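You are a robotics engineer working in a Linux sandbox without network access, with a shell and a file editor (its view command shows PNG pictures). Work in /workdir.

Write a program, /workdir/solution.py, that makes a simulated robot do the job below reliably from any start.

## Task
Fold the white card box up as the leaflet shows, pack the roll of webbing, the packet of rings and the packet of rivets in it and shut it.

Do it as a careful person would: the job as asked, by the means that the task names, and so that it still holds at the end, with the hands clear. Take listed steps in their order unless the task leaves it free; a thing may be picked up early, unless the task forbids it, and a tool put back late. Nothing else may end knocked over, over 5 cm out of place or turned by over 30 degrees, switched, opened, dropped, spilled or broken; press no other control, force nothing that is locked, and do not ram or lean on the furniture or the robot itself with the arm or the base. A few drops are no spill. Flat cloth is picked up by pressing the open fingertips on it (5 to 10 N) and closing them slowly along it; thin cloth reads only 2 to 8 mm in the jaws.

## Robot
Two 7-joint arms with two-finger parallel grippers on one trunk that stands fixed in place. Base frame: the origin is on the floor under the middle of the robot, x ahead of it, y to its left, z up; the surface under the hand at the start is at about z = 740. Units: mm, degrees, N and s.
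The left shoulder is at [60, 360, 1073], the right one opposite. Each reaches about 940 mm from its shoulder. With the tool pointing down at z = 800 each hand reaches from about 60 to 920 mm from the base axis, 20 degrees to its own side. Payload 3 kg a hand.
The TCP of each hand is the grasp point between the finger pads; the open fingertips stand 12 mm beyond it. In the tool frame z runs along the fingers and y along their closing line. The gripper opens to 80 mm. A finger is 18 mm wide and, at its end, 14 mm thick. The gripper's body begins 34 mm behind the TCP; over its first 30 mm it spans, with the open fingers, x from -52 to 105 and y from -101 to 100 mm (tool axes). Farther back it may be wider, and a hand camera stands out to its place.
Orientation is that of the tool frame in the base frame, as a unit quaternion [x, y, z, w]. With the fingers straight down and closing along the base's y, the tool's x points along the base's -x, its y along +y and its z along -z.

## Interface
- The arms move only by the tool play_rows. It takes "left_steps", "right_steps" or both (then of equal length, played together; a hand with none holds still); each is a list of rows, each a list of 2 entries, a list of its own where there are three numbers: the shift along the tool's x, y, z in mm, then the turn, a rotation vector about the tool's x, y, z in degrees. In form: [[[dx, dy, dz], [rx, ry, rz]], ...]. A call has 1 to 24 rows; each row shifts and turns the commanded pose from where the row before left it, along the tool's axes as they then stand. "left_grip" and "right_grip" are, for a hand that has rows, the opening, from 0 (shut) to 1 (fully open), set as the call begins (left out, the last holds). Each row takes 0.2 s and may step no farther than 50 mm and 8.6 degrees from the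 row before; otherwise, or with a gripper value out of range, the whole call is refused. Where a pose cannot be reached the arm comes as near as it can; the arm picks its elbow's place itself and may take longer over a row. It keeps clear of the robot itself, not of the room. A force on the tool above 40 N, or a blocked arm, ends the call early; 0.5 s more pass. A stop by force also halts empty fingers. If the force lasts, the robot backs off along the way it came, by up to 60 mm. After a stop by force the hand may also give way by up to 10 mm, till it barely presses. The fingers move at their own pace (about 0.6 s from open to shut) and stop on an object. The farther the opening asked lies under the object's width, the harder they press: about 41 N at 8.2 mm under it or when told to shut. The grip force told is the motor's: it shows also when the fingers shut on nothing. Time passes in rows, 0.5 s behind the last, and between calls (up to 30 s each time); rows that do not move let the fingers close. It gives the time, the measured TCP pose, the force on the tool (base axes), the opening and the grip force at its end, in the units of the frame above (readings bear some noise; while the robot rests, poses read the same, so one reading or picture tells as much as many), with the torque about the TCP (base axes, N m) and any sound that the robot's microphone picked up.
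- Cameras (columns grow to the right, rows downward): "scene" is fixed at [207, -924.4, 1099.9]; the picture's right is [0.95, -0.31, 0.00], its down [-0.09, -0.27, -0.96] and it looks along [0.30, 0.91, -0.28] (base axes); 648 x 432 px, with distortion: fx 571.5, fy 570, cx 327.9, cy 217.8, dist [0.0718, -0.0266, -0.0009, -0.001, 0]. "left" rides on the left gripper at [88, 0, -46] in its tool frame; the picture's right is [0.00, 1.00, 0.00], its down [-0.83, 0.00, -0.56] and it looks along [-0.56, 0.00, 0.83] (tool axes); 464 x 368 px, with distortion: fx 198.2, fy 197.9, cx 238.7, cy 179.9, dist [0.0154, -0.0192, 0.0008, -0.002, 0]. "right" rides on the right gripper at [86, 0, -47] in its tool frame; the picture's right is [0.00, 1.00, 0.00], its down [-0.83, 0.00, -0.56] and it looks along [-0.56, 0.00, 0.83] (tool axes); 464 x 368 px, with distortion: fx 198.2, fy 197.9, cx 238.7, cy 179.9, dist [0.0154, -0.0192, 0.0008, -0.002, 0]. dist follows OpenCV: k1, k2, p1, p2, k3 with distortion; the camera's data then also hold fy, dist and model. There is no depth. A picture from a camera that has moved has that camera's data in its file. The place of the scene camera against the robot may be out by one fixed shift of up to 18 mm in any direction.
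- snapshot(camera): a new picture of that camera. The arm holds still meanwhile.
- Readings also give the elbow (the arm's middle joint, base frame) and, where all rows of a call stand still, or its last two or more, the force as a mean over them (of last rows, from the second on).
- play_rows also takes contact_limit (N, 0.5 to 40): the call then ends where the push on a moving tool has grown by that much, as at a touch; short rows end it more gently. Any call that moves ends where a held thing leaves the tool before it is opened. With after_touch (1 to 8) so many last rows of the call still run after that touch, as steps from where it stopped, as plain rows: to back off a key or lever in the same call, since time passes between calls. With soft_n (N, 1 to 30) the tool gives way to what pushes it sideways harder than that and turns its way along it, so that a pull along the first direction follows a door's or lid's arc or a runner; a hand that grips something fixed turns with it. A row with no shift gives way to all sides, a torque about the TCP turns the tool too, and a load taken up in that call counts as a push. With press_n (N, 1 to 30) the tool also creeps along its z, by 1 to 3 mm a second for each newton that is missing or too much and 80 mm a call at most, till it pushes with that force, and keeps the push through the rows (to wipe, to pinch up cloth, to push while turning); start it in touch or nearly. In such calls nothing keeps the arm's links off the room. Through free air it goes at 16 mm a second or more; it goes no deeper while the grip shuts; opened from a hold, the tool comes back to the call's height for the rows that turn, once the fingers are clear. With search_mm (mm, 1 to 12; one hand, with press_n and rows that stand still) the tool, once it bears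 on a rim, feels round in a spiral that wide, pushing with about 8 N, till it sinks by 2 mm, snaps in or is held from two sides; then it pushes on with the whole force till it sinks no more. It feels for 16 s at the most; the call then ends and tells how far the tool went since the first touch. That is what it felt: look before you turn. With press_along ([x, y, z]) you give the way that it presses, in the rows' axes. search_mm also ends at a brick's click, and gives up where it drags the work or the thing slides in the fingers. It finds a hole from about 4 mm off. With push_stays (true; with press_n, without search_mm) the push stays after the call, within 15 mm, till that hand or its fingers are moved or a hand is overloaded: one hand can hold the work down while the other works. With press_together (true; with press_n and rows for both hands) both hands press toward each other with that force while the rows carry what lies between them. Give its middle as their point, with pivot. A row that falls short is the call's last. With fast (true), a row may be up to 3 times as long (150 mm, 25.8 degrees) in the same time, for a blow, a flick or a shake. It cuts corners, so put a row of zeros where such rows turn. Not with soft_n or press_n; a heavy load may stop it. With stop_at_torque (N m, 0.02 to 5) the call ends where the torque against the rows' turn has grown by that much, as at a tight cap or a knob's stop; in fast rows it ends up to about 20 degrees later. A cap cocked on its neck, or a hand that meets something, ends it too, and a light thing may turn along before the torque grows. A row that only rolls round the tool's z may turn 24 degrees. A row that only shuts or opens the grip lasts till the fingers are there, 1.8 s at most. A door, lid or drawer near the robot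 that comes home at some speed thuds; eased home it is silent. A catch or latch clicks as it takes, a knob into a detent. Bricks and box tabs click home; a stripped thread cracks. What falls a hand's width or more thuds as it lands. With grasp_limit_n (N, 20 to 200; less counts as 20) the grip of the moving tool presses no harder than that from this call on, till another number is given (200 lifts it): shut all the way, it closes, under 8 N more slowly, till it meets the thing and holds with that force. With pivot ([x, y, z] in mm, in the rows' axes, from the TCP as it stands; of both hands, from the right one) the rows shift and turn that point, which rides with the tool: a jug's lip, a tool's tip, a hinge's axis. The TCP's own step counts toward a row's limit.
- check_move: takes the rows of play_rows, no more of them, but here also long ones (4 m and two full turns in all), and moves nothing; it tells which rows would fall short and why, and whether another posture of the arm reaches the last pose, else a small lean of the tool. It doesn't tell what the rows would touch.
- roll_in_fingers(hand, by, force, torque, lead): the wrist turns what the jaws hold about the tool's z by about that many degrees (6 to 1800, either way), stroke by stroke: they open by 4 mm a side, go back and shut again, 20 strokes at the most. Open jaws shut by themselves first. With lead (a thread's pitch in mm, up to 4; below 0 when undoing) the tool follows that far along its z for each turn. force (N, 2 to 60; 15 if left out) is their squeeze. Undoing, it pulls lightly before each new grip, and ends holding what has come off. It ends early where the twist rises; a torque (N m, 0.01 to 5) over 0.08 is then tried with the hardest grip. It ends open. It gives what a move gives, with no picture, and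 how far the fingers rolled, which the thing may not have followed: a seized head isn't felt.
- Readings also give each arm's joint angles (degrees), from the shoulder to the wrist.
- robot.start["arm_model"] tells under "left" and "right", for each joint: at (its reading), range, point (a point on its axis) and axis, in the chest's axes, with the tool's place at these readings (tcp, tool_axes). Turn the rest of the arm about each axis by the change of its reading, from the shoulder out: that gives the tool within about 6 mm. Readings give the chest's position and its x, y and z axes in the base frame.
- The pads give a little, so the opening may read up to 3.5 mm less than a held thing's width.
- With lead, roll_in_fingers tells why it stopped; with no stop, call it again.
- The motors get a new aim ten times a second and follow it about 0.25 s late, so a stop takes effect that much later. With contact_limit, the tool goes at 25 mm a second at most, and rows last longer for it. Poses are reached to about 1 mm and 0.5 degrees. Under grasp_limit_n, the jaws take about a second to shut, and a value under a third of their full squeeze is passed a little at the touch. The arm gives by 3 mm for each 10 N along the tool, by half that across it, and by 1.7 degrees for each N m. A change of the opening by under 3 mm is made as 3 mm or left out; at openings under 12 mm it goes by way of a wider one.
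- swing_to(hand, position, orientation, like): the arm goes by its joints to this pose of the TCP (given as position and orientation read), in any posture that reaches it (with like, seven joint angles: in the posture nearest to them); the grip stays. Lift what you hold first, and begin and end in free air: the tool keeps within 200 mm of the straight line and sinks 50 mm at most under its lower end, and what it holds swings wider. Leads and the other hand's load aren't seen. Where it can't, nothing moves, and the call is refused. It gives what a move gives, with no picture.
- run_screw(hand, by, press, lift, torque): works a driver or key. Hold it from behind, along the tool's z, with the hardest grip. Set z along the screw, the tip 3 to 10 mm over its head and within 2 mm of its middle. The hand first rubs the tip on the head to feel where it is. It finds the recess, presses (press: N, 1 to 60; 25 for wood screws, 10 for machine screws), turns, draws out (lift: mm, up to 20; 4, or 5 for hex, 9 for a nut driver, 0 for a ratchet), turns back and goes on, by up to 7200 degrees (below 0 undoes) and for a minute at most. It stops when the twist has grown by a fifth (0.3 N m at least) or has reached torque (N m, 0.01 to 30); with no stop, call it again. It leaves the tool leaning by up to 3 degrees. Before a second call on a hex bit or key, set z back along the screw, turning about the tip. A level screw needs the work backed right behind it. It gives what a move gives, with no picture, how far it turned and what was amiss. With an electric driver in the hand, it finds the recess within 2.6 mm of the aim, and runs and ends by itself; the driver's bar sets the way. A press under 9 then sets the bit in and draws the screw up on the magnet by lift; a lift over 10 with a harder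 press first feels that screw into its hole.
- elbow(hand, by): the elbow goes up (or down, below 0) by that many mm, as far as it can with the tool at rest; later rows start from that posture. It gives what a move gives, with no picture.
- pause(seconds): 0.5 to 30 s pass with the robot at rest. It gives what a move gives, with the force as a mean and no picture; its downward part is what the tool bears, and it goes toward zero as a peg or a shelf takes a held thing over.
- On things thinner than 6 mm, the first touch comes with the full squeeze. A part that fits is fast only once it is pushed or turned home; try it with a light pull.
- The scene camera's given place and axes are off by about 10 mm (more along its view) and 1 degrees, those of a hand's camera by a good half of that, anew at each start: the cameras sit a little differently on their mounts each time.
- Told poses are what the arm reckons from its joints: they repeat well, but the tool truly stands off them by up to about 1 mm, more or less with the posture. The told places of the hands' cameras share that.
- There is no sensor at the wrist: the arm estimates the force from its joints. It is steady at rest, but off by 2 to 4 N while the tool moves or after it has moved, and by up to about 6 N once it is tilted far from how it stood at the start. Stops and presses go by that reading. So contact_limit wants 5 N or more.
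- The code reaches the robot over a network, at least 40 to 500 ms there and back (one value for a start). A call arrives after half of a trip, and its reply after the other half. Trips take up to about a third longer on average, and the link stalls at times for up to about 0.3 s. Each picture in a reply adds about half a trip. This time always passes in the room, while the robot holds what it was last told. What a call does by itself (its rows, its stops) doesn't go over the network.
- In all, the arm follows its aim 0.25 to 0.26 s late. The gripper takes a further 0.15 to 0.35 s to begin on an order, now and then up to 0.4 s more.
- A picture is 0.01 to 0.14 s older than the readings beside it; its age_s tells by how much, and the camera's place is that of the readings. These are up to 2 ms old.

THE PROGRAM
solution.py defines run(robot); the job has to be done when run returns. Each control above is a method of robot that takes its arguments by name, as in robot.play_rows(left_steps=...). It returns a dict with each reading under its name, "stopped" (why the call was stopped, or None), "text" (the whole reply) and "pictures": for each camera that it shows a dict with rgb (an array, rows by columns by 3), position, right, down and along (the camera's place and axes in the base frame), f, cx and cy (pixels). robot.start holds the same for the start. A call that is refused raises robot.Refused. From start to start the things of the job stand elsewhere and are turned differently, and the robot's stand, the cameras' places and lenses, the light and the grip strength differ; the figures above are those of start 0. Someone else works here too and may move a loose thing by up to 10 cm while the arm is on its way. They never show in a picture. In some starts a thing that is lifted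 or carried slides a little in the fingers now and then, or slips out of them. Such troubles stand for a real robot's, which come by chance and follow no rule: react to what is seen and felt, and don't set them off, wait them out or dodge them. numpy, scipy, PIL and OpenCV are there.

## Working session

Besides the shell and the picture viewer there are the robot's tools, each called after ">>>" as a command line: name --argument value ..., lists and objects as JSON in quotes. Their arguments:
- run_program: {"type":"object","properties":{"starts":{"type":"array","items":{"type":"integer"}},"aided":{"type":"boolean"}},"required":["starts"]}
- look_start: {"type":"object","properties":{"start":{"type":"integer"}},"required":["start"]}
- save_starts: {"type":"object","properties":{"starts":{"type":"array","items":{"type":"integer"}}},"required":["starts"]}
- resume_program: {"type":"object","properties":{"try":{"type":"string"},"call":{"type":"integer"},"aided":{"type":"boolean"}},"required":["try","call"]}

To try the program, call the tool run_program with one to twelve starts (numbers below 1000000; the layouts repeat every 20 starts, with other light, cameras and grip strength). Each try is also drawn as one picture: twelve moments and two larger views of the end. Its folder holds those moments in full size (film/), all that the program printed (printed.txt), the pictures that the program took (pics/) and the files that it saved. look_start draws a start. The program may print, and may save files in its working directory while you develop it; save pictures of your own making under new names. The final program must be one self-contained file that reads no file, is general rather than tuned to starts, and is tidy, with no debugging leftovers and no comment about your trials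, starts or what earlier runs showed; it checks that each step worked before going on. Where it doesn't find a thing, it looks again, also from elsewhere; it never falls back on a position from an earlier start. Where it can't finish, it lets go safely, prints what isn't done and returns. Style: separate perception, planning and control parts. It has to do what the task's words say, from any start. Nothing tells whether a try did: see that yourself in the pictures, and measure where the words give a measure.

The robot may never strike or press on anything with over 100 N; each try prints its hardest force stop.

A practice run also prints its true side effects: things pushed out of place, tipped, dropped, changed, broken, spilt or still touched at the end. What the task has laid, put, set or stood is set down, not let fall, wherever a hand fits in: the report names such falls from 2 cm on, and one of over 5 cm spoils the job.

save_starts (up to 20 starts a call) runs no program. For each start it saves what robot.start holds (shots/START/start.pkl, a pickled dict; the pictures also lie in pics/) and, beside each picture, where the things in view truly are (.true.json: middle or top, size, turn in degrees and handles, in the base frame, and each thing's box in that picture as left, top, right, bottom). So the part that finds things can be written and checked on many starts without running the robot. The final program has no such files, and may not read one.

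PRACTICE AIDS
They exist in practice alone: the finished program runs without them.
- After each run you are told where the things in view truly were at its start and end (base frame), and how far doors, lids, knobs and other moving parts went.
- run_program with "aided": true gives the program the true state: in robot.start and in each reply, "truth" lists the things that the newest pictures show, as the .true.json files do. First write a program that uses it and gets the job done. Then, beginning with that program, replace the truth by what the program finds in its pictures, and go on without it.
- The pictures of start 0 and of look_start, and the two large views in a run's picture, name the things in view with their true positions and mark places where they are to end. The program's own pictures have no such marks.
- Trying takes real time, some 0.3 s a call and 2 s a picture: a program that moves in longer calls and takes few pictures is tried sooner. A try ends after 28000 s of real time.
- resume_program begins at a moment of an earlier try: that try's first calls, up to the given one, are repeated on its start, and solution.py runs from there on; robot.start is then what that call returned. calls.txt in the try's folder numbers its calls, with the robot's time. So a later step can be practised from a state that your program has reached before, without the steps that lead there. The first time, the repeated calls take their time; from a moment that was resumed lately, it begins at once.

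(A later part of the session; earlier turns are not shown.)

```bash
cd /workdir; cat src/d_plan.py
```

```text
# ======================================================================================
# Planning: where to work
# ======================================================================================

TRAVEL_HEIGHT, LID_HEADROOM = 110.0, 260.0
VIEW_HEIGHT, CLOSE_VIEW_HEIGHT = 250.0, 140.0
SURVEY_XS = (430, 630, 330, 530)
WORK_Y, WORK_YAW = -105.0, -10.0
LEAST_REACH, EASY_REACH, MOST_REACH = 285.0, 350.0, 790.0


def rectangle(x, y):
    return np.array([(x[0], y[0]), (x[1], y[0]), (x[1], y[1]), (x[0], y[1])], float)


# In the box's frame: where card or fingers come down to the table, and where the hands' bodies pass.
FINGER_ZONE = (rectangle((-180, 180), (-170, 300)), rectangle((-95, 95), (-205, 350)), rectangle((-22, 22), (-300, 385)))
HAND_ZONE = (rectangle((-250, 175), (-200, 330)), rectangle((-110, 110), (-350, 450)))
NEAR_SIDE_ZONE = rectangle((-260, 150), (-140, 140))
BLANK_OUTLINE = np.vstack([panel.outline for panel in PANELS.values()])


def rim_points(polygon, spacing=12.0):
    return np.vstack([np.linspace(a, b, int(np.linalg.norm(b - a) / spacing) + 2)
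                      for a, b in zip(polygon, np.roll(polygon, -1, axis=0))])


class Site:
    """The free room on the table, from the first pictures: whatever is not wood, blank or goods is in the way."""

    def __init__(self, views, box, sightings):
        self.map = TableMap(views)
        wood = ndimage.binary_opening(self.map.wood, np.ones((3, 3)))
        labels, _ = ndimage.label(ndimage.binary_dilation(wood, iterations=3))
        wood &= labels == np.bincount(labels[wood]).argmax()
        seen = self.map.points[wood][:, :2]
        table = self.map.footprint([np.vstack([seen, seen + [600, 0]])])
        movable = self.grown([c for c in box.slabs().values()], 12) | self.grown([s.corners() for s in sightings], 28)
        clutter = ndimage.binary_erosion(table, iterations=3, border_value=1) & ~self.map.wood & ~movable
        clutter = ndimage.binary_opening(clutter, np.ones((3, 3)))
        self._room = self.signed_distance(clutter)
        self._support = -self.signed_distance(table)

    def signed_distance(self, mask):
        if not mask.any():
            return np.full(mask.shape, 1e3)
        return self.map.CELL * (ndimage.distance_transform_edt(~mask) - ndimage.distance_transform_edt(mask))

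    def grown(self, bodies, margin):
        return self.signed_distance(self.map.footprint(bodies)) < margin

    def _value(self, image, points):
        cells = self.map.cells(points)
        return ndimage.map_coordinates(image, [cells[..., 1], cells[..., 0]], order=1, mode="nearest")

    def room(self, points):
        """Distance to the nearest thing that must stay where it is."""
        return self._value(self._room, points)

    def support(self, points):
        """Distance in from the table's edge."""
        return self._value(self._support, points)

    def distance_to(self, bodies, points):
        return self._value(self.signed_distance(self.map.footprint(bodies)), points)


def reach(hand, frame, spot):
    return np.linalg.norm(frame.to_work(spot) - SHOULDER[hand])


@dataclass(frozen=True, eq=False)
class Station:
    """What a kind of work asks of the box's place: more room for the hands, and spots that one of them must reach."""
    zones: tuple
    spots: tuple


FAR_TRAY_WORK = Station((rectangle((0, 252), (-90, 90)), rectangle((0, 205), (-200, 200))), ((LEFT, (120, 80)), (RIGHT, (0, -205))))
FAR_WING_WORK = Station((rectangle((0, 240), (170, 250)),), ((RIGHT, (152, 220)),))
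NEAR_WORK = Station((), ((LEFT, (-150, 245)), (RIGHT, (-137, -66)), (RIGHT, (0, -250)), (RIGHT, (100, 195))))


def choose_stations(site):
    """For each kind of work a place with the base on the table, room for the hands and an easy reach; one for all if it will do."""
    body = rectangle((-SIDE_HINGE, SIDE_HINGE), (FRONT_HINGE, FLAP_HINGE))
    frames = [Frame(x, WORK_Y + dy, WORK_YAW + turn) for x in range(340, 720, 5) for dy in (15, 0, -15, -60, -90, -120)
              for turn in (-5, 0, 5)]

    def best(station, favourite):
        hands = np.vstack([rim_points(zone) for zone in HAND_ZONE + station.zones])

        def cost(frame):
            room = site.room(frame.to_work(hands)).min()
            support = site.support(frame.to_work(body)).min()
            reaches = np.array([reach(hand, frame, spot) for hand, spot in station.spots])
            strain = (0.3 * (EASY_REACH - reaches).clip(0) + (LEAST_REACH - reaches).clip(0) + 5 * (reaches - MOST_REACH).clip(0)).sum()
            return (max(0, 12 - room) ** 2 + 0.5 * max(0, 30 - room) + 0.2 * max(0, 20 - support) ** 2 + 0.3 * max(0, 70 - support)
                    + strain + 0.1 * abs(frame.x - 480) + 0.5 * abs(frame.y - WORK_Y) + 3 * abs(frame.yaw - WORK_YAW)
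                    - 25 * (frame == favourite))

        return min(frames, key=cost)

    near = best(NEAR_WORK, None)
    return {NEAR_WORK: near, FAR_TRAY_WORK: best(FAR_TRAY_WORK, near), FAR_WING_WORK: best(FAR_WING_WORK, near)}


def first_crease(frame):
    """The near side, with the hands' parts chosen so that the arms do not cross."""
    return NEAR_SIDE.swapped() if frame.yaw > 0 else NEAR_SIDE


def choose_first_place(site, start):
    """The nearest place at which both hands can fold the blank's near side without turning it."""
    crease = first_crease(start)

    def cost(frame):
        room = min(site.room(frame.to_work(rim_points(NEAR_SIDE_ZONE))).min(), site.room(frame.to_work(BLANK_OUTLINE)).min() + 10)
        support = site.support(frame.to_work([(-135, -15), (-135, 15)])).min()
        cramp = LEAST_REACH + 15 - reach(crease.hand, frame, (-165, 50 * outward(crease.hand)))
        shortfall = max(0, 15 - room) + max(0, -support) + max(0, cramp) + max(0, abs(frame.y) - 115) + max(0, frame.x - 700)
        return 5 * shortfall + abs(start.to_local(frame.origin)).sum()

    return min((start.carry(Frame(dx, dy)) for dx in range(-100, 101, 10) for dy in range(-250, 251, 10)), key=cost)


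def plan_slide(site, start, goal):
    """The blank's places on the way to the goal, bowed toward the robot where it would brush something."""
    def way(bow):
        return [Frame(start.x + t * (goal.x - start.x) - bow * sin(180 * t), start.y + t * (goal.y - start.y),
                      start.yaw + t * (goal.yaw - start.yaw)) for t in np.linspace(0, 1, 9)]

    def room(frames):
        return min(site.room(frame.to_work(BLANK_OUTLINE)).min() for frame in frames[1:])

    return max((way(bow) for bow in (0, 15, 30, 45)), key=lambda frames: min(room(frames), 15))


def needed_ground(frames, stations):
    """What must be free of loose things for moving the blank along these places and for folding it."""
    return ([frame.to_work(BLANK_OUTLINE) for frame in frames] + [frames[-1].to_work(rectangle((-180, 0), (-70, 70)))]
            + [place.to_work(zone) for place in stations for zone in FINGER_ZONE])


def in_the_way(site, sighting, ground):
    return site.distance_to(ground, rim_points(sighting.corners()[:, :2])).min() < 8


def hand_for(place):
    return LEFT if place.y > 0 else RIGHT


def choose_parking(site, sighting, ground, neighbours):
    """The nearest spot that is out of the way and leaves room for the hand."""
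    spots = site.map.points[::2, ::2].reshape(-1, 3)
    radius = sighting.goods.radius
    shortfall = (np.maximum(0, radius + 25 - site.distance_to(ground, spots))
                 + np.maximum(0, radius + 45 - site.distance_to(neighbours, spots))
                 + np.maximum(0, 125 - site.room(spots)) * 0.5 + np.maximum(0, radius + 25 - site.room(spots))
                 + np.maximum(0, radius + 15 - site.support(spots))
                 + np.maximum(0, np.linalg.norm(spots[:, :2] - SHOULDER[hand_for(sighting.frame)], axis=1) - 680)
                 + np.maximum(0, 290 - spots[:, 0]))
    return spots[np.argmin(20 * shortfall + np.linalg.norm(spots - sighting.frame.origin, axis=1))]


def within_walls(box, place):
    return bool((abs(box.frame.to_local(place[:2])) < [SIDE_HINGE, BACK_HINGE]).all())


def well_packed(box, sighting):
    """Whether the thing lies in the box, under the lid's height and clear of where the flap and the wings go."""
    x, y, z = box.frame.to_local(sighting.corners()).T
    return abs(x).max() < 82 and y.min() > -69 and y.max() < 86 and z.max() < 47


# ======================================================================================
# Planning: poses and paths of the hands
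# ======================================================================================

def outward(hand):
    return 1 if hand == LEFT else -1


def uncramped(hand, pose):
    """The pose, leant away from the shoulder about the fingertips where the elbow cannot fold far enough."""
    wrist = tool_point(pose, np.array([0, 0, -WRIST_BEHIND_TCP]))
    away = wrist[:2] - SHOULDER[hand]
    lack = 95 + np.sqrt(max(0, 188 ** 2 - (wrist[2] - SHOULDER_HEIGHT) ** 2)) - np.linalg.norm(away)
    leant = pose + np.r_[0, 0, 0, 0, np.degrees(max(0, lack) / (WRIST_BEHIND_TCP + TIP[2])) * unit(away)]
    return shifted(leant, tool_point(pose) - tool_point(leant))


def view_pose(place, turn, height, lean=18.0):
    """The pose whose camera stands over a place and looks nearly straight down."""
    direction = heading(turn)
    return Frame().pose(np.r_[np.asarray(place)[:2] - 72 * direction, height], turn, -lean * direction)


def rest_pose(hand):
    return Frame().pose([480, 360 * outward(hand), 200], 180)


def pressing(hand, pose, depth):
    """The aim that presses down from a pose with some 2.4 N for each millimetre of depth.

    The arm gives aslant, along the line to its shoulder; aiming the same way keeps the tips from skidding.
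    """
    return shifted(pose, depth * np.r_[0.28 * unit(SHOULDER[hand] - pose[:2]), -1])


@dataclass(frozen=True)
class Prop:
    """Fingertips that hold the card down, in the box's frame; `edge` is the line across the tips that bears."""
    place: tuple
    turn: float
    lean: tuple = (0, 0)
    gap: float = 70.0
    edge: float = 0.0
    level: float = CARD
    depth: float = 7.5
    brace: tuple = (0, 0)
    elbow_drop: float = 0.0

    def over(self, frame, height):
        return frame.pose([*self.place, self.level + height], self.turn, self.lean, TIP + [self.edge, 0, 0])

    def aim(self, hand, frame):
        return pressing(hand, shifted(self.over(frame, 0.2), frame.axes @ [*self.brace, 0]), self.depth)


@dataclass(frozen=True)
class Push:
    """The open fingers' sides push the flat blank by an edge, along the one of its axes on which the goal lies farther."""
    start: Frame
    goal: Frame

    @property
    def shift(self):
        x, y, _ = self.start.to_local(self.goal.origin)
        return np.array([x, 0.0] if abs(x) > abs(y) else [0.0, y])

    @property
    def contact(self):
        """The middle between the fingers as they meet the edge, in the box's frame."""
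        direction = unit(self.shift)
        edge = BLANK_OUTLINE[np.argmin(BLANK_OUTLINE @ direction)] @ direction
        return (edge - FINGER_WIDTH / 2) * direction + [0, 30 * abs(direction[0])]

    @property
    def hand(self):
        return hand_for(self.start.carry(Frame(*(self.contact + self.shift / 2))))

    def places(self):
        return [self.start.carry(Frame(*(t * self.shift))) for t in np.linspace(0, 1, 5)]

    def pose(self, along, z):
        turn = 180 if self.shift[0] else 180 - 90 * outward(self.hand)
        return self.start.pose([*(self.contact + along * unit(self.shift)), z], turn)

    def fingers(self):
        """The ground on which they come down."""
        pose = self.pose(-10, 0)
        return Frame(*pose[:2], pose[3]).to_work(rectangle((-12, 12), (-60, 60)))


def wall_grip(hand, frame):
    """The fingers astride the near side wall."""
    return frame.pose([-SIDE_HINGE - 1, 0, 28], 180 - 90 * outward(hand))


def grasp_height(goods):
    """How far over its underside the fingertips take a thing; the palm has to stay over its top."""
    return max(9.0, goods.height - 34)


def finger_spots(frame, goods, opening):
    """Outlines of the two fingers beside a thing that is held across its width."""
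    return [frame.to_work(rectangle((-10, 10), (s * opening / 2, s * (opening / 2 + 20)))) for s in (-1, 1)]


def plan_grasp(site, hand, sighting, obstacles):
    """The wrist's turn for taking a thing across its width with the fingers clear of its neighbours."""
    opening = min(WIDE_OPEN, sighting.goods.width + 24)
    yaws = range(0, 360, 15) if sighting.goods.round else (sighting.frame.yaw, sighting.frame.yaw + 180)

    def cost(turn):
        frame = replace(sighting.frame, yaw=turn)
        fingers = np.vstack(finger_spots(frame, sighting.goods, opening))
        body = frame.to_work([(0, -101), (0, 101), (105, 0)])
        return (10 * max(0, 8 - min(site.distance_to(obstacles, fingers).min(), site.room(fingers).min()))
                + max(0, 10 - site.room(body).min()) + 0.1 * abs(turn - 180 + 30 * outward(hand)))

    return min((turn_for(hand, yaw) for yaw in yaws), key=cost), opening


def plan_carry(site, start, goal, obstacles, radius):
    """The way from over one pose to over another: low above the bare table, high above things, and on the robot's side."""
    corner = (start + goal) / 2
    corner[0] = min(start[0], goal[0])
    way = densify([[start, corner, goal]], 15, 8)[0]
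    near = np.minimum(site.distance_to(obstacles, way), site.room(way)) < radius + 12
    lifts = ndimage.maximum_filter1d(np.where(near, WALL_TOP + 12, 15), 3)
    return [shifted(pose, [0, 0, lift]) for pose, lift in zip([start, *way], [lifts[0], *lifts])]


# ======================================================================================
# Planning: the folds
# ======================================================================================
# Card springs back to some 0.6 of the angle that it was bent to, so each crease is bent far over.

@dataclass(frozen=True)
class Crease:
    """How a flat panel is raised.  `hinge` lies in the box's frame, with x out over the panel."""
    name: str
    hand: str
    hinge: Frame
    depth: float
    holder: Prop
    bite_turn: float = -90.0
    bite_to: float = 57.0
    stroke_at: float = 0.0
    stroke_lean: float = 0.0
    peak: float = 0.0
    dwell: float = 0.0
    rest: tuple = (0.0, 0.0)

    def swapped(self):
        """The mirror image of this fold, in which the hands change parts."""
        (x, y), hinge = self.holder.place, self.hinge
        return replace(self, hand=other(self.hand), hinge=Frame(hinge.x, -hinge.y, 360 - hinge.yaw),
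                       holder=replace(self.holder, place=(x, -y), turn=360 - self.holder.turn),
                       bite_turn=-self.bite_turn, stroke_at=-self.stroke_at, stroke_lean=-self.stroke_lean)


def lateral_crease(sign, name, hinge, depth, holder_y, stroke_at, peak, dwell, rest):
    """A panel on the far or near side; the hands lean apart so that the forearms pass each other."""
    far = sign == FAR
    holder = Prop((-42 * sign, holder_y), 180 if far else 360, (-16 * sign, 0), brace=(1.3 * sign, 0), edge=9,
                  elbow_drop=0 if far else 20)
    return Crease(part(sign, name), RIGHT if far else LEFT, Frame(sign * hinge[0], hinge[1], 360 if far else 180), depth,
                  holder, stroke_at=stroke_at, stroke_lean=-12, peak=peak, dwell=dwell, rest=rest)


FAR_SIDE, NEAR_SIDE = (lateral_crease(sign, "side", (SIDE_HINGE, -12 * sign), 51.1, 30 * sign, -38, 166, 20, (81, 100))
                       for sign in (FAR, NEAR))
FAR_WING, NEAR_WING = (lateral_crease(sign, "wing", (WING_HINGE, 230 - 10 * sign), 42.6, 218 + 23 * sign, -14, 167, 0, (86, 100))
                       for sign in (FAR, NEAR))
FLAP = Crease("flap", LEFT, Frame(0, FLAP_HINGE, 90), TUCK_DEPTH, Prop((0, 165), 270), bite_turn=90, peak=148, rest=(72, 85))
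INNER_WALL = Crease("inner wall", RIGHT, Frame(0, -141, 270), 53.6, Prop((0, 121), 90, (0, 10), edge=9), bite_to=68)
BITE, BITE_GIVE, BITE_BELOW = 7.0, 1.2, 15.0


def bite_pose(crease, hinge, reach, z):
    """The shut fingers' back toward the hinge, with its lowest edge at this reach and height."""
    return hinge.pose([reach, 0, z], crease.bite_turn, (-3, 0), [0, -FINGER_THICKNESS * sin(crease.bite_turn), TIP[2]])


def plan_bite(crease, hinge):
    """Friction on its edge lifts the flat panel while the finger aims along an arc inside that edge."""
    radius, top = crease.depth - BITE, crease.bite_to
    arc = [bite_pose(crease, hinge, *(radius * heading(a) + 0.5 * heading(a - 90) + [-BITE_GIVE, CARD / 2]))
           for a in np.arange(3, top + 1, 3)]
    clear = crease.depth * sin(top) + 8
    return arc, [bite_pose(crease, hinge, reach, clear) for reach in (crease.depth * cos(top) + 3, crease.depth + 8)]


def plan_stroke(crease, hinge, angle, peak):
    """The fingers' side gets behind the raised panel and lays it over.  Gives the way in, over and out."""
    def pose(reach, z, lean=0.0):
        aside = crease.stroke_lean * np.clip((z - 3) / 25, 0, 1)
        return hinge.pose([reach, crease.stroke_at, z], 0, (lean, aside), [-FINGER_WIDTH / 2, 0, TIP[2]])

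    depth, first = crease.depth + 0.5, np.clip(angle - 15, 25, 70)

    def height(a):
        return max(3, CARD / 2 + depth * sin(a) - np.interp(a, [25, 50, 90], [19, 16, 11]))

    way_in = [pose(depth * cos(first) + 13, z) for z in (depth + 12, height(first))]
    over = [pose(depth * cos(first) + 3, height(first))]
    over += [pose((depth - 2) * cos(a) + CARD / 2 * sin(a), height(a)) for a in np.arange(first, 90, 5)]
    over += [pose(*((depth - 11) * heading(a) + CARD / 2 * heading(a - 90) + [0, CARD / 2]), min(8, (a - 90) / 4))
             for a in [*np.arange(90, peak, 5), peak, peak, peak]]
    return way_in, over, over[-3::-3][1:5] + [pose(depth / 2, depth + 10)]


FRONT, BACK = -1, 1
EAR_HAND = {FRONT: RIGHT, BACK: LEFT}
EAR_HOLDER = {FRONT: Prop((0, 190), 90, (0, 12), edge=9), BACK: Prop((0, -165), 270, (0, -12), edge=9)}
EAR_PEAK, EAR_REST = 171.0, 84.0


def ear_name(sign, end):
    return part(sign, "front ear" if end == FRONT else "back ear")


def plan_ear(frame, sign, end):
    """One finger of the open hand sweeps the ear in and goes back with it as it springs.  Gives the way in and the sweep."""
    hinge = np.array([sign * (SIDE_HINGE + 1), end * EAR_HINGE])

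    def pose(angle, z=6.5):
        def along(a):
            return np.array([-sign * sin(a), end * cos(a)])

        wrist = np.clip(angle, 0, 90)
        standoff = CARD / 2 + FINGER_WIDTH / 2 * cos(angle - wrist) + FINGER_THICKNESS / 2 * abs(sin(angle - wrist))
        finger = hinge + 40 * along(angle) + standoff * along(angle - 90)
        place = finger - (WIDE_OPEN + FINGER_THICKNESS) / 2 * along(wrist)
        return frame.pose([*place, z], 180 - 90 * end + sign * end * (wrist - 90))

    aside = frame.axes @ [16 * sign, 0, 0]
    way_in = [shifted(pose(-30, TRAVEL_HEIGHT), aside), shifted(pose(-30), aside), pose(-30)]
    sweep = [*np.arange(-20, 0, 10), *np.arange(0, 91, 7.5), *np.arange(100, EAR_PEAK, 8), *[EAR_PEAK] * 3,
             *np.arange(EAR_PEAK - 10, 82, -8)]
    return way_in, [pose(a) for a in sweep] + [pose(82), pose(82, 80)]


FRONT_CREASES = ("front wall", "rim", "inner wall")
FRONT_STATES = ((0, 0, 0), (0, 3, 10), (0, 5, 23), (0, 50, 5), (4, 3, 52), (8, 8, 35), (22, 9, 38), (45, 6, 35), (48, 10, 60),
                (52, 25, 72), (52, 40, 74), (90, 80, 100))


class FrontRoll:
    """Raising the front wall and rolling the inner wall over the ears.  Places are (out from the crease, height)."""
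    GAP = 56.0
    # The opening, how far inside the wall the inner pad stands, and its height.
    PINCH = ((46, 19, 46), (36, 19.5, 43), (27, 20, 40), (21, 19.6, 37), (16, 14.6, 33), (11, 9.6, 31), (5, 7.1, 29))

    def __init__(self, inner_hinge):
        self.frame = inner_hinge.carry(Frame(INNER_WALL.hinge.y - FRONT_HINGE))

    def pose(self, place, gap, thickness=0.0):
        return self.frame.pose([place[0], 0, place[1]], -90, point=[0, gap / 2 + thickness, TIP[2]])

    @staticmethod
    def on_inner_wall(front, total, along):
        """A point on its outer face when the front wall and the inner wall stand at these angles to the table."""
        rim = front + np.interp(total - front, [0, 45, 65, 115, 140], [0, 10, 16, 18, 28])
        return (WALL_DEPTH * heading(front) + RIM_DEPTH * heading(rim) + along * heading(total)
                + CARD / 2 * heading(total - 90) + [0, CARD / 2])

    def by_outer_pad(self, place, gap=WIDE_OPEN):
        return self.pose(np.subtract(place, [gap, 0]), gap)

    def raising(self):
        """The inner wall's crease is the weaker one: only a push close to it takes the front wall along."""
        edge = WALL_DEPTH + RIM_DEPTH + INNER_DEPTH
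        places = [(edge + 10, 110), (edge + 10, 7), (edge - 2, 7), (97, 16), (87, 21), (74, 21), (60, 18)]
        places += [self.on_inner_wall(*stage) for stage in (
            (2, 107, 14), (12, 120, 13), (25, 130, 13), (40, 140, 14), (55, 148, 15), (70, 156, 15), (81, 162, 15))]
        return [self.by_outer_pad(place) for place in places + [(14, 68), (34, 66), (60, 66), (60, 120)]]

    def rolling(self):
        """The inner finger's back lays the inner wall over; the other finger stays outside the front wall."""
        by_back = [(75, 120), (75, 72)] + [self.on_inner_wall(front, total, 37)
                                           for front, total in ((41, 108), (52, 128), (61, 148), (68, 166), (73, 180))]
        return ([self.pose(place, self.GAP, FINGER_THICKNESS) for place in by_back]
                + [self.pose(self.on_inner_wall(front, total, 24), self.GAP) for front, total in ((77, 195), (82, 210))])

    def catching(self):
        """For walls that have sprung back half way: the outer finger stands them up again."""
        return [self.by_outer_pad(place) for place in ((48, 110), (48, 36), (30, 36), (14, 43), (3, 49))]

    def straddling(self):
        """For a wall that stands but has not latched."""
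        return [self.pose((-22, z), self.GAP) for z in (110, 68, 46)]

    def pinching(self, caught=False):
        """Poses and openings that bring the two walls together."""
        closing = [(self.by_outer_pad((3, z), gap), gap) for gap, z in ((72, 50), (64, 50), (56, 50), (48, 50), (41, 49), (34, 45))]
        pinch = [(self.pose((-inside, z), max(gap, 8.5)), gap) for gap, inside, z in self.PINCH]
        return closing + pinch[2:] if caught else pinch

    def astride(self, depth):
        """The fingers on both sides of the double wall, and the palm aimed `depth` under its rim."""
        return pressing(RIGHT, self.frame.pose([-4.5, 0, 12], -90), depth)

    def centre(self, lag):
        """Give in to the wall's sideways push, which only adds to the friction on the pads."""
        off = (lag @ self.frame.axes)[0]
        self.frame = self.frame.carry(Frame(0.7 * off if abs(off) > 1 else 0.0))


LID_CREASES = ("back wall", "lid")
LID_STATES = ((0, 0), (6, 0), (12, 0), (18, 1), (24, 3), (30, 8), (40, 18), (47, 30), (50, 42), (56, 52), (68, 62), (80, 72), (87, 82))
RIM_HOLDER = Prop((0, -88), 270, (0, -35), gap=76, edge=5, level=50.5, depth=5.5)


class LidWay:
    """One hand lifts the lid by its flap, gets behind it and lays it over; the other tucks the flap in."""
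    LIFT = 57.0
    # Back wall, lid, how far from the lid's crease the finger bears, and the finger's lean.
    RAISING = ((50, 32, 140, 30), (55, 38, 100, 30), (72, 38, 90, 20), (88, 38, 89, 12), (91, 45, 89, 12), (91, 52, 89, 12))

    def __init__(self, box):
        self.frame = box.frame
        self.angles = [box.angle(name) for name in LID_CREASES]
        self.slope = bearing(self.on_lid(*self.angles, LID_DEPTH) - [BACK_HINGE, CARD / 2])

    @staticmethod
    def on_lid(back, lid, along, out=0.0):
        total = back + lid
        return WALL_DEPTH * heading(back) + along * heading(total) + out * heading(total - 90) + [BACK_HINGE, CARD / 2]

    def flap_grip(self, angle, reach=17.0):
        direction = 88 + 0.85 * angle
        return self.frame.pose([0, *(self.on_lid(angle, 0, LID_DEPTH) + reach * heading(direction))], 180, (0, 90 - direction))

    def finger(self, place, lean):
        return self.frame.pose([0, *place], 90, (0, lean), TIP - [FINGER_WIDTH / 2, 0, 0])

    def pushing(self, back, lid, along, lean=12):
        heel = FINGER_WIDTH * max(0, sin(back + lid + lean - 180))
        return self.finger(self.on_lid(back, lid, along, CARD / 2 + heel), lean)

    def raising(self):
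        """From behind the lid as it stands, till it leans over the box."""
        def under_edge(back, lid, along=LID_DEPTH):
            return self.finger(self.on_lid(back, lid, along) - 20 * heading(60), 30)

        now = min(self.slope, 45)
        way = [under_edge(now - 2, 0, 190), under_edge(now - 2, 0, 172), under_edge(now + 1, 0, 160)]
        way += [under_edge(back, lid) for back, lid in ((22, 4), (32, 12), (40, 22)) if back + lid > now + 8]
        return way + [self.pushing(*stage) for stage in self.RAISING]

    def lowering(self, start, end):
        return [self.pushing(90, lid, 89) for lid in np.linspace(start, end, 6)[1:]]

    def tucking(self, y):
        """The leading edges of the open fingertips, a little over the rim."""
        return self.frame.pose([0, y, 70], 270, (0, -30), TIP - [FINGER_WIDTH / 2, 0, 0])
```

```bash
cd /workdir; cat src/e_control.py src/g_run.py; cat dev/harness.py dev/dl.py dev/lg.sh dev/sub.py
```

```text
# ======================================================================================
# Control
# ======================================================================================

class Stopped(Trouble):
    """A move ended early; `rest` holds, for each hand, the poses that it did not reach."""

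    def __init__(self, reason, rest):
        super().__init__(reason)
        self.rest = rest


class Rig:
    """The two arms and their cameras, in the work frame."""

    def __init__(self, robot):
        self.robot = robot
        self.reply = robot.start
        self.mirror = 1
        self.mounts = {hand: np.zeros(7) for hand in HANDS}
        self.aim = {hand: np.r_[0, 0, 0, 180.0, 0, 0] for hand in HANDS}
        self.bearing_down = {}
        self.inexact = set()
        self.clicks = 0
        self.headroom = TRAVEL_HEIGHT
        if "left_position" in self.reply:
            self._lose_aim(HANDS)

    # ---- readings

    def arm(self, hand):
        return hand if self.mirror > 0 else other(hand)

    @property
    def flip(self):
        return np.diag([1.0, self.mirror, 1.0])

    def reading(self, hand, name):
        return self.reply[f"{self.arm(hand)}_{name}"]

    def measured(self, hand):
        place = self.flip @ self.reading(hand, "position") - [0, 0, TABLE_Z]
        axes = self.flip @ Rotation.from_quat(self.reading(hand, "orientation")).as_matrix() @ self.flip
        back = -axes[:, 2]
        slant = np.hypot(*back[:2])
        lean = back[:2] / max(slant, 1e-9) * np.degrees(np.arctan2(slant, back[2]))
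        turn = bearing(rotation([-lean[1], lean[0], 0]).T @ axes[:, 0])
        return np.r_[place, self.aim[hand][3] + wrap(turn - self.aim[hand][3]), lean]

    def lag(self, hand):
        """How far the hand stands off its aim: the arm is a spring, so this tells what it meets."""
        return (self.measured(hand) - self.aim[hand])[:3]

    def load(self, hand):
        return self.reading(hand, "wrist_force")[2]

    def gap(self, hand):
        return self.reading(hand, "finger_gap")

    def holds_something(self, hand):
        return self.gap(hand) > 10 and self.reading(hand, "gripper_force") > 10

    def lowest_tip(self, hand):
        pose = self.measured(hand)
        return min(tool_point(pose, np.array([x, y, 12.0]))[2] for x in (-9, 9) for y in (-14, 14))

    def look(self, hand):
        arm = self.arm(hand)
        picture = self._ask(self.robot.snapshot, camera=arm)["pictures"][arm]
        return View(picture, self.measured(hand), self.gap(hand), self.mirror, self.mounts[arm])

    def mirror_frame(self):
        self.mirror = -self.mirror
        self.aim = {hand: self.aim[other(hand)] * [1, -1, 1, -1, 1, -1] + [0, 0, 0, 360, 0, 0] for hand in HANDS}
        self.inexact = {other(hand) for hand in self.inexact}

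    # ---- moving

    def _lose_aim(self, hands):
        self.inexact |= set(hands)
        for hand in hands:
            self.aim[hand] = self.measured(hand)

    def _ask(self, method, **arguments):
        try:
            reply = method(**arguments)
        except self.robot.Refused as refusal:
            raise Trouble(f"refused: {refusal}") from refusal
        self.clicks += sum(line.count("click") for line in reply["text"].splitlines() if "heard" in line)
        return reply

    def _call(self, method, **arguments):
        self.reply = self._ask(method, **arguments)

    def wait(self, seconds):
        if seconds:
            self._call(self.robot.pause, seconds=seconds)

    def _swing(self, hand, like):
        pose = self.aim[hand]
        self._call(self.robot.swing_to, hand=self.arm(hand), like=[float(angle) for angle in like],
                   position=(self.flip @ pose[:3] + [0, 0, TABLE_Z]).tolist(),
                   orientation=Rotation.from_matrix(self.flip @ attitude(pose) @ self.flip).as_quat().tolist())
        self.inexact.discard(hand)

    def fix_aim(self, hand):
        """Rows are relative; after a stop, tell the arm its pose outright so that both agree on it."""
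        if hand in self.inexact:
            self._swing(hand, self.reading(hand, "joint angles"))

    def straighten(self, hand):
        """An elbow that has wandered sideways would bring the forearms together: stand it upright again."""
        for _ in range(3):
            joints = self.reading(hand, "joint angles")
            self._swing(hand, [0, joints[1], 0, joints[3], 0, joints[5], 0])
            if abs(self.reading(hand, "joint angles")[4]) < 8:
                break

    def spread_elbow(self, hand, drop):
        """Swing the elbow out and down, which turns the forearm away from the other hand."""
        joints = np.array(self.reading(hand, "joint angles"))
        self._swing(hand, joints + (20 - joints[2]) * np.array([-1, 0, 1, 0, 0, 0, 0]))
        self._call(self.robot.elbow, hand=self.arm(hand), by=-drop)
        self._swing(hand, self.reading(hand, "joint angles"))

    def _rows(self, start, poses):
        rows = []
        for pose in poses:
            axes = attitude(start)
            turn = Rotation.from_matrix(self.flip @ axes.T @ attitude(pose) @ self.flip).as_rotvec(degrees=True)
            rows.append([(self.flip @ axes.T @ (pose - start)[:3]).tolist(), turn.tolist()])
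            start = pose
        return rows

    def play(self, ways, gaps=None, mm=40.0, degrees=8.3, **options):
        """Take the hands through their poses together; raises Stopped where that ends early."""
        dense = densify([[self.aim[hand], *way] for hand, way in ways.items()], mm, degrees)
        dense = densify([[self.aim[hand], *(uncramped(hand, pose) for pose in way)] for hand, way in zip(ways, dense)], 48, 8.9)
        ways = dict(zip(ways, dense))
        for first in range(0, dense.shape[1], 24):
            arguments = dict(options)
            for hand, way in ways.items():
                arguments[self.arm(hand) + "_steps"] = self._rows(self.aim[hand], way[first:first + 24])
                if (gaps or {}).get(hand) is not None:
                    arguments[self.arm(hand) + "_grip"] = float(np.clip(gaps[hand] / WIDE_OPEN, 0, 1))
            self._call(self.robot.play_rows, **arguments)
            for hand, way in ways.items():
                self.aim[hand] = way[first:first + 24][-1]
            short = re.search(r".*short by.*", self.reply["text"])
            if self.reply["stopped"] or short:
                reason = str(self.reply["stopped"] or short.group())
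                self._lose_aim(HANDS if self.reply["stopped"] else ways)
                row = re.search(r"row (\d+)", reason)
                done = first + (int(row.group(1)) - 1 if row else 0)
                raise Stopped(reason, {hand: way[done:] for hand, way in ways.items()})

    def move(self, hand, way, gap=None, **options):
        self.play({hand: way}, {hand: gap}, **options)

    def grip(self, hand, gap, rows=5, **options):
        self.move(hand, [self.aim[hand]] * rows, gap, **options)

    def work(self, hand, way, gap=None, **options):
        """A move in touch with the card.  A jolt stops and slackens both arms: press anew and go on."""
        for _ in range(2):
            try:
                return self.move(hand, way, gap, **options)
            except Stopped as stop:
                way = stop.rest[hand]
                holder = other(hand)
                if holder in self.bearing_down:
                    self.move(holder, [self.bearing_down[holder]], mm=2)
        return self.move(hand, way, gap, **options)

    def touch(self, hand, way, force, gap=None):
        """Move gently till something is met; tells whether it was."""
        try:
            self.move(hand, way, gap, mm=3, contact_limit=force)
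        except Stopped:
            return True
        return False

    def skim(self, hand, pose_at, floor, height):
        """Bring the fingertips down to this height over the floor, as measured.  Gives the aim that it took."""
        aim = height
        for _ in range(6):
            self.work(hand, [pose_at(aim)], mm=0.5)
            excess = self.lowest_tip(hand) - floor - height
            if excess < 0.1:
                break
            aim -= min(0.6, excess + 0.2)
        return aim

    def travel(self, hand, goal, gap=None, height=0.0):
        """Up, across and down to a pose."""
        height = max(height, self.headroom)
        if hand in self.inexact:
            self.move(hand, [at_height(self.aim[hand], max(height, self.aim[hand][2]))])
            self.fix_aim(hand)
        start = self.aim[hand]
        if gap is not None or not np.allclose(start, goal, atol=0.01):
            self.move(hand, [at_height(start, max(height, start[2])), at_height(goal, max(height, goal[2])), goal], gap)

    def bear_down(self, hand, prop, frame):
        """Press the fingertips on the card and leave them there."""
        if prop.elbow_drop:
            self.travel(hand, at_height(prop.over(frame, 0), TRAVEL_HEIGHT), prop.gap)
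            self.spread_elbow(hand, prop.elbow_drop)
        self.travel(hand, prop.over(frame, 6), prop.gap)
        self.bearing_down[hand] = prop.aim(hand, frame)
        self.work(hand, [prop.over(frame, 0.5), self.bearing_down[hand]], mm=2)
        if not 0.25 * prop.depth < self.lag(hand)[2] < prop.depth + 5:
            raise Trouble("the fingers do not bear on the card")

    def let_up(self, hand):
        """Back out along the fingers."""
        self.bearing_down.pop(hand, None)
        return shifted(self.aim[hand], -14 * attitude(self.aim[hand])[:, 2])

    def lift_off(self, hand):
        clear = self.let_up(hand)
        if self.aim[hand][2] < TRAVEL_HEIGHT - 1:
            self.work(hand, [clear, at_height(clear, max(TRAVEL_HEIGHT, clear[2]))])


def steps(job):
    """The job in order.  Before each step the box is brought to the place for that work, unless it lies there."""
    def at(station, action, *arguments):
        return lambda: (job.settle(job.stations[station]), action(*arguments))

    return [
        ("finding the box", job.find_work),
        ("drawing the box within reach", job.draw_in_blank),
        ("folding the near side", job.fold_first_side),
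        ("folding the far side", at(FAR_TRAY_WORK, job.fold, FAR_SIDE)),
        *((f"turning the {ear_name(sign, end)} in", at(station, job.fold_ear, sign, end))
          for sign, station in ((FAR, FAR_TRAY_WORK), (NEAR, NEAR_WORK)) for end in (FRONT, BACK)),
        ("locking the front wall", at(NEAR_WORK, job.fold_front)),
        ("folding the far wing", at(FAR_WING_WORK, job.fold, FAR_WING)),
        ("folding the near wing", at(NEAR_WORK, job.fold, NEAR_WING)),
        ("folding the flap", at(NEAR_WORK, job.fold, FLAP)),
        *((f"packing the {goods.name}", at(NEAR_WORK, job.pack, goods)) for goods in GOODS),
        ("checking the packing", job.check_packing),
        ("shutting the lid", at(NEAR_WORK, job.shut)),
    ]


def run(robot):
    job = Job(robot)
    plan = steps(job)
    for number, (_, action) in enumerate(plan):
        try:
            action()
        except (GiveUp, Trouble) as failure:
            print(f"Gave up: {failure}.  Not done: {', '.join(name for name, _ in plan[number:])}.")
            break
    else:
        print("The box is folded, packed and shut.")
    job.withdraw()


# ---- development harness
import pickle, time
np.set_printoptions(precision=1, suppress=True, linewidth=200)
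AB={'ls':'side','rs':'side','lfe':'front ear','rfe':'front ear','lbe':'back ear','rbe':'back ear','llw':'wing','rlw':'wing','fw':'front wall','wt':'rim','iw':'inner wall','bw':'back wall','l':'lid','lf':'flap'}
class Spy:
    def __init__(s,robot): s.r=robot; s.start=robot.start; s.Refused=robot.Refused; s.n=0; s.T={}; s.fresh={}; s.pic=None; s.note(robot.start); s.log=open('log.txt','w'); s.tr=open('trace.txt','w'); s.old={}
    def note(s,rep):
        t=rep.get('truth')
        if t:
            s.fresh={x['name']:x for x in (t.get('things',t) if isinstance(t,dict) else t)}; s.T.update(s.fresh)
    def __getattr__(s,k):
        def call(**a):
            rep=getattr(s.r,k)(**a); s.n+=1; s.note(rep)
            if 'left_elbow' in rep:
                import traceback; st=[f.name for f in traceback.extract_stack() if f.name not in('call','_call','_ask','play','move','<lambda>','persist','<module>','run','run_path','_run_code','_run_module_code','_run_module_as_main','succeeds')]
                print(s.n,k,'/'.join(st[-2:]),*[f"| {h[0]} p{np.round(rep[h+'_position']).astype(int)-[0,0,740]} q{np.round(rep[h+'_joint angles']).astype(int)} e{np.round(rep[h+'_elbow']).astype(int)-[0,0,740]}" for h in HANDS],file=s.tr,flush=True)
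            if k=='snapshot': s.pic=rep['pictures'][a['camera']]
            if rep.get('stopped') and 'contact_limit' not in a or 'short by' in rep['text']:
                import traceback; st=[f.name for f in traceback.extract_stack() if f.name not in('call','_call','_ask','play','move','<lambda>','persist','<module>','run','run_path','_run_code','_run_module_code','_run_module_as_main')]
                m=re.search(r'.*short by.*',rep['text']); say(f'[{s.n}] STOP',st[-3:],str(rep['stopped'] or m.group())[:140])
            for l in rep['text'].splitlines():
                if 'leant' in l or 'thud' in l: say(f'[{s.n}]',l)
            return rep
        return call
def say(*a):
    print(*a)
def note(*a):
    print(f'[{SPY.n}]',*a,file=SPY.log,flush=True)
def truth_angles(m):
    out={}
    for n,t in SPY.fresh.items():
        if n.startswith('white card box ') and 'now' in t:
            ab=''.join(w[0] for w in n[15:].split()); name=AB[ab]
            if name in('side','front ear','back ear','wing'): name=part((1 if ab[0]=='r' else -1)*m,name)
            out[name]=t['now']
    return out
def truth_frame(m):
    t=SPY.fresh.get('white card box')
    return t and Frame(t['centre'][0],t['centre'][1]*m,wrap(t['yaw']*m,180))
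def short(d): return ' '.join(''.join(w[0] for w in k.split())+{'flap':'p','wing':'g'}.get(k.split()[-1],'')+f'={v:.0f}' for k,v in d.items())
def peek(tag=''):
    if not globals().get('PEEK',1): return
    SPY.snapshot(camera='scene'); a={k:round(v) for k,v in truth_angles(JOB.rig.mirror).items()}; f=truth_frame(JOB.rig.mirror)
    note('  peek',tag,short({k:v for k,v in a.items() if SPY.old.get(k,0)!=v}),f and f'box {f.x:.0f} {f.y:.0f} {f.yaw:.0f}',*[f'{h[0]} lag{JOB.rig.lag(h)} F{np.array(JOB.rig.reading(h,"wrist_force"))}' for h in HANDS if JOB.rig.aim[h][2]<100]); SPY.old.update(a)
_look=Rig.look
def look(s,hand):
    v=_look(s,hand); a=s.arm(hand)
    pickle.dump(dict(pic=SPY.pic,pose=s.measured(hand),gap=s.gap(hand),mirror=s.mirror,arm=a,mount=s.mounts[a].copy(),truth=SPY.fresh,angles=truth_angles(s.mirror),
                     box=JOB.box and (JOB.box.frame.x,JOB.box.frame.y,JOB.box.frame.yaw,JOB.box.angles)),open(f'v{SPY.n:03d}.pkl','wb'))
    return v
Rig.look=look
_inspect=Job.inspect
def inspect(s,*a,**k):
    before=s.box.angles; old=dict(SPY.old); v=_inspect(s,*a,**k); f=s.box.frame; t=truth_frame(s.rig.mirror); A=truth_angles(s.rig.mirror); SPY.old.update({k:round(v) for k,v in A.items()})
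    note(f'inspect t={s.rig.reply["time"]:.0f} box {f.x:.1f} {f.y:.1f} {f.yaw:.1f}',t and f'err {f.x-t.x:.1f} {f.y-t.y:.1f} {f.yaw-t.yaw:.1f}','| est',short({k:v for k,v in s.box.angles.items() if before.get(k)!=v}),'| true',short({k:v for k,v in A.items() if abs(v-old.get(k,0))>1.5}))
    if s.packed: note('    goods',*[f'{g.name[-6:]} {s.box.frame.to_local(p.frame.origin)[:2]} {wrap(p.frame.yaw-f.yaw,180):.0f} h{p.goods.height} m{p.misfit:.1f}' for g,p in s.places.items()])
    checkpoint(s); return v
Job.inspect=inspect
def checkpoint(s):
    pickle.dump(dict(mirror=s.rig.mirror,mounts=s.rig.mounts,aim=s.rig.aim,packed=[GOODS.index(g) for g in s.packed],box=(s.box.frame.x,s.box.frame.y,s.box.frame.yaw,s.box.angles),
        loose={GOODS.index(g):(v.frame.x,v.frame.y,v.frame.yaw) for g,v in s.places.items()},
        site=s.site and (s.site._room.clip(-120,250).astype(np.float16),s.site._support.clip(-120,250).astype(np.float16))),open(f'c{SPY.n:03d}.pkl','wb'))
def begin(robot):
    global SPY,JOB
    SPY=Spy(robot); JOB=j=Job(SPY)
    if 'STATE' in globals():
        import base64,zlib; c=pickle.loads(zlib.decompress(base64.b64decode(STATE))); SPY.n=c['n']
        j.rig.mirror=c['mirror']; j.rig.mounts=c['mounts']; j.rig.aim=c['aim']; j.rig.inexact=set(); j.box=Box(Frame(*c['box'][:3]),c['box'][3])
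        j.packed={GOODS[i] for i in c.get('packed',[])}
        j.places={GOODS[i]:Sighting(GOODS[i],Frame(*v),1) for i,v in c['loose'].items()}
        j.site=Site.__new__(Site); j.site.map=TableMap([]); j.site._room,j.site._support=[x.astype(float) for x in c['site']]; j.stations=choose_stations(j.site)
        if 'left_position' not in robot.start: j.rig.reply=robot.pause(seconds=.5); SPY.n+=1
    return j
def fine(tag=''):
    rig=JOB.rig; SPY.snapshot(camera='scene'); a=truth_angles(rig.mirror); f,r,i=[a.get(k,np.nan) for k in('front wall','rim','inner wall')]
    t=51*heading(f)+7*heading(f+r)+53*heading(f+r+i); b=SPY.fresh.get('white card box',{})
    note(f'{tag:14s} fw {f:.1f} r {r:.1f} iw {i:.1f} tab {-t[0]:.1f} {t[1]+1.4:.1f} s {a.get("near side",0):.0f} {a.get("far side",0):.0f} tilt {b.get("tilt")} gap {rig.gap(RIGHT)} g {rig.reading(RIGHT,"gripper_force")} clicks {rig.clicks}',
         *[f'{h[0]} lag{rig.lag(h)} F{np.array(rig.reading(h,"wrist_force"))}' for h in HANDS if rig.aim[h][2]<100])
#!/bin/bash
cd /workdir; for d in $(ls -d runs/* | tail -${1:-1}); do echo "== $d"; grep -v -e straighten -e '  ->' $d/log.txt; done
def sub(f,a,b,n=1):
    s=open(f).read(); assert s.count(a)>=1,(f,a); open(f,'w').write(s.replace(a,b) if n==0 else s.replace(a,b,n))
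def between(f,a,b,new):
    s=open(f).read(); i=s.index(a); k=s.index(b,i+1) if b else len(s); open(f,'w').write(s[:i]+new+s[k:])
A,B,V,P,C,J,G=['/workdir/src/'+n+'.py' for n in('a_base','b_model','c_percept','d_plan','e_control','f_job','g_run')]
```

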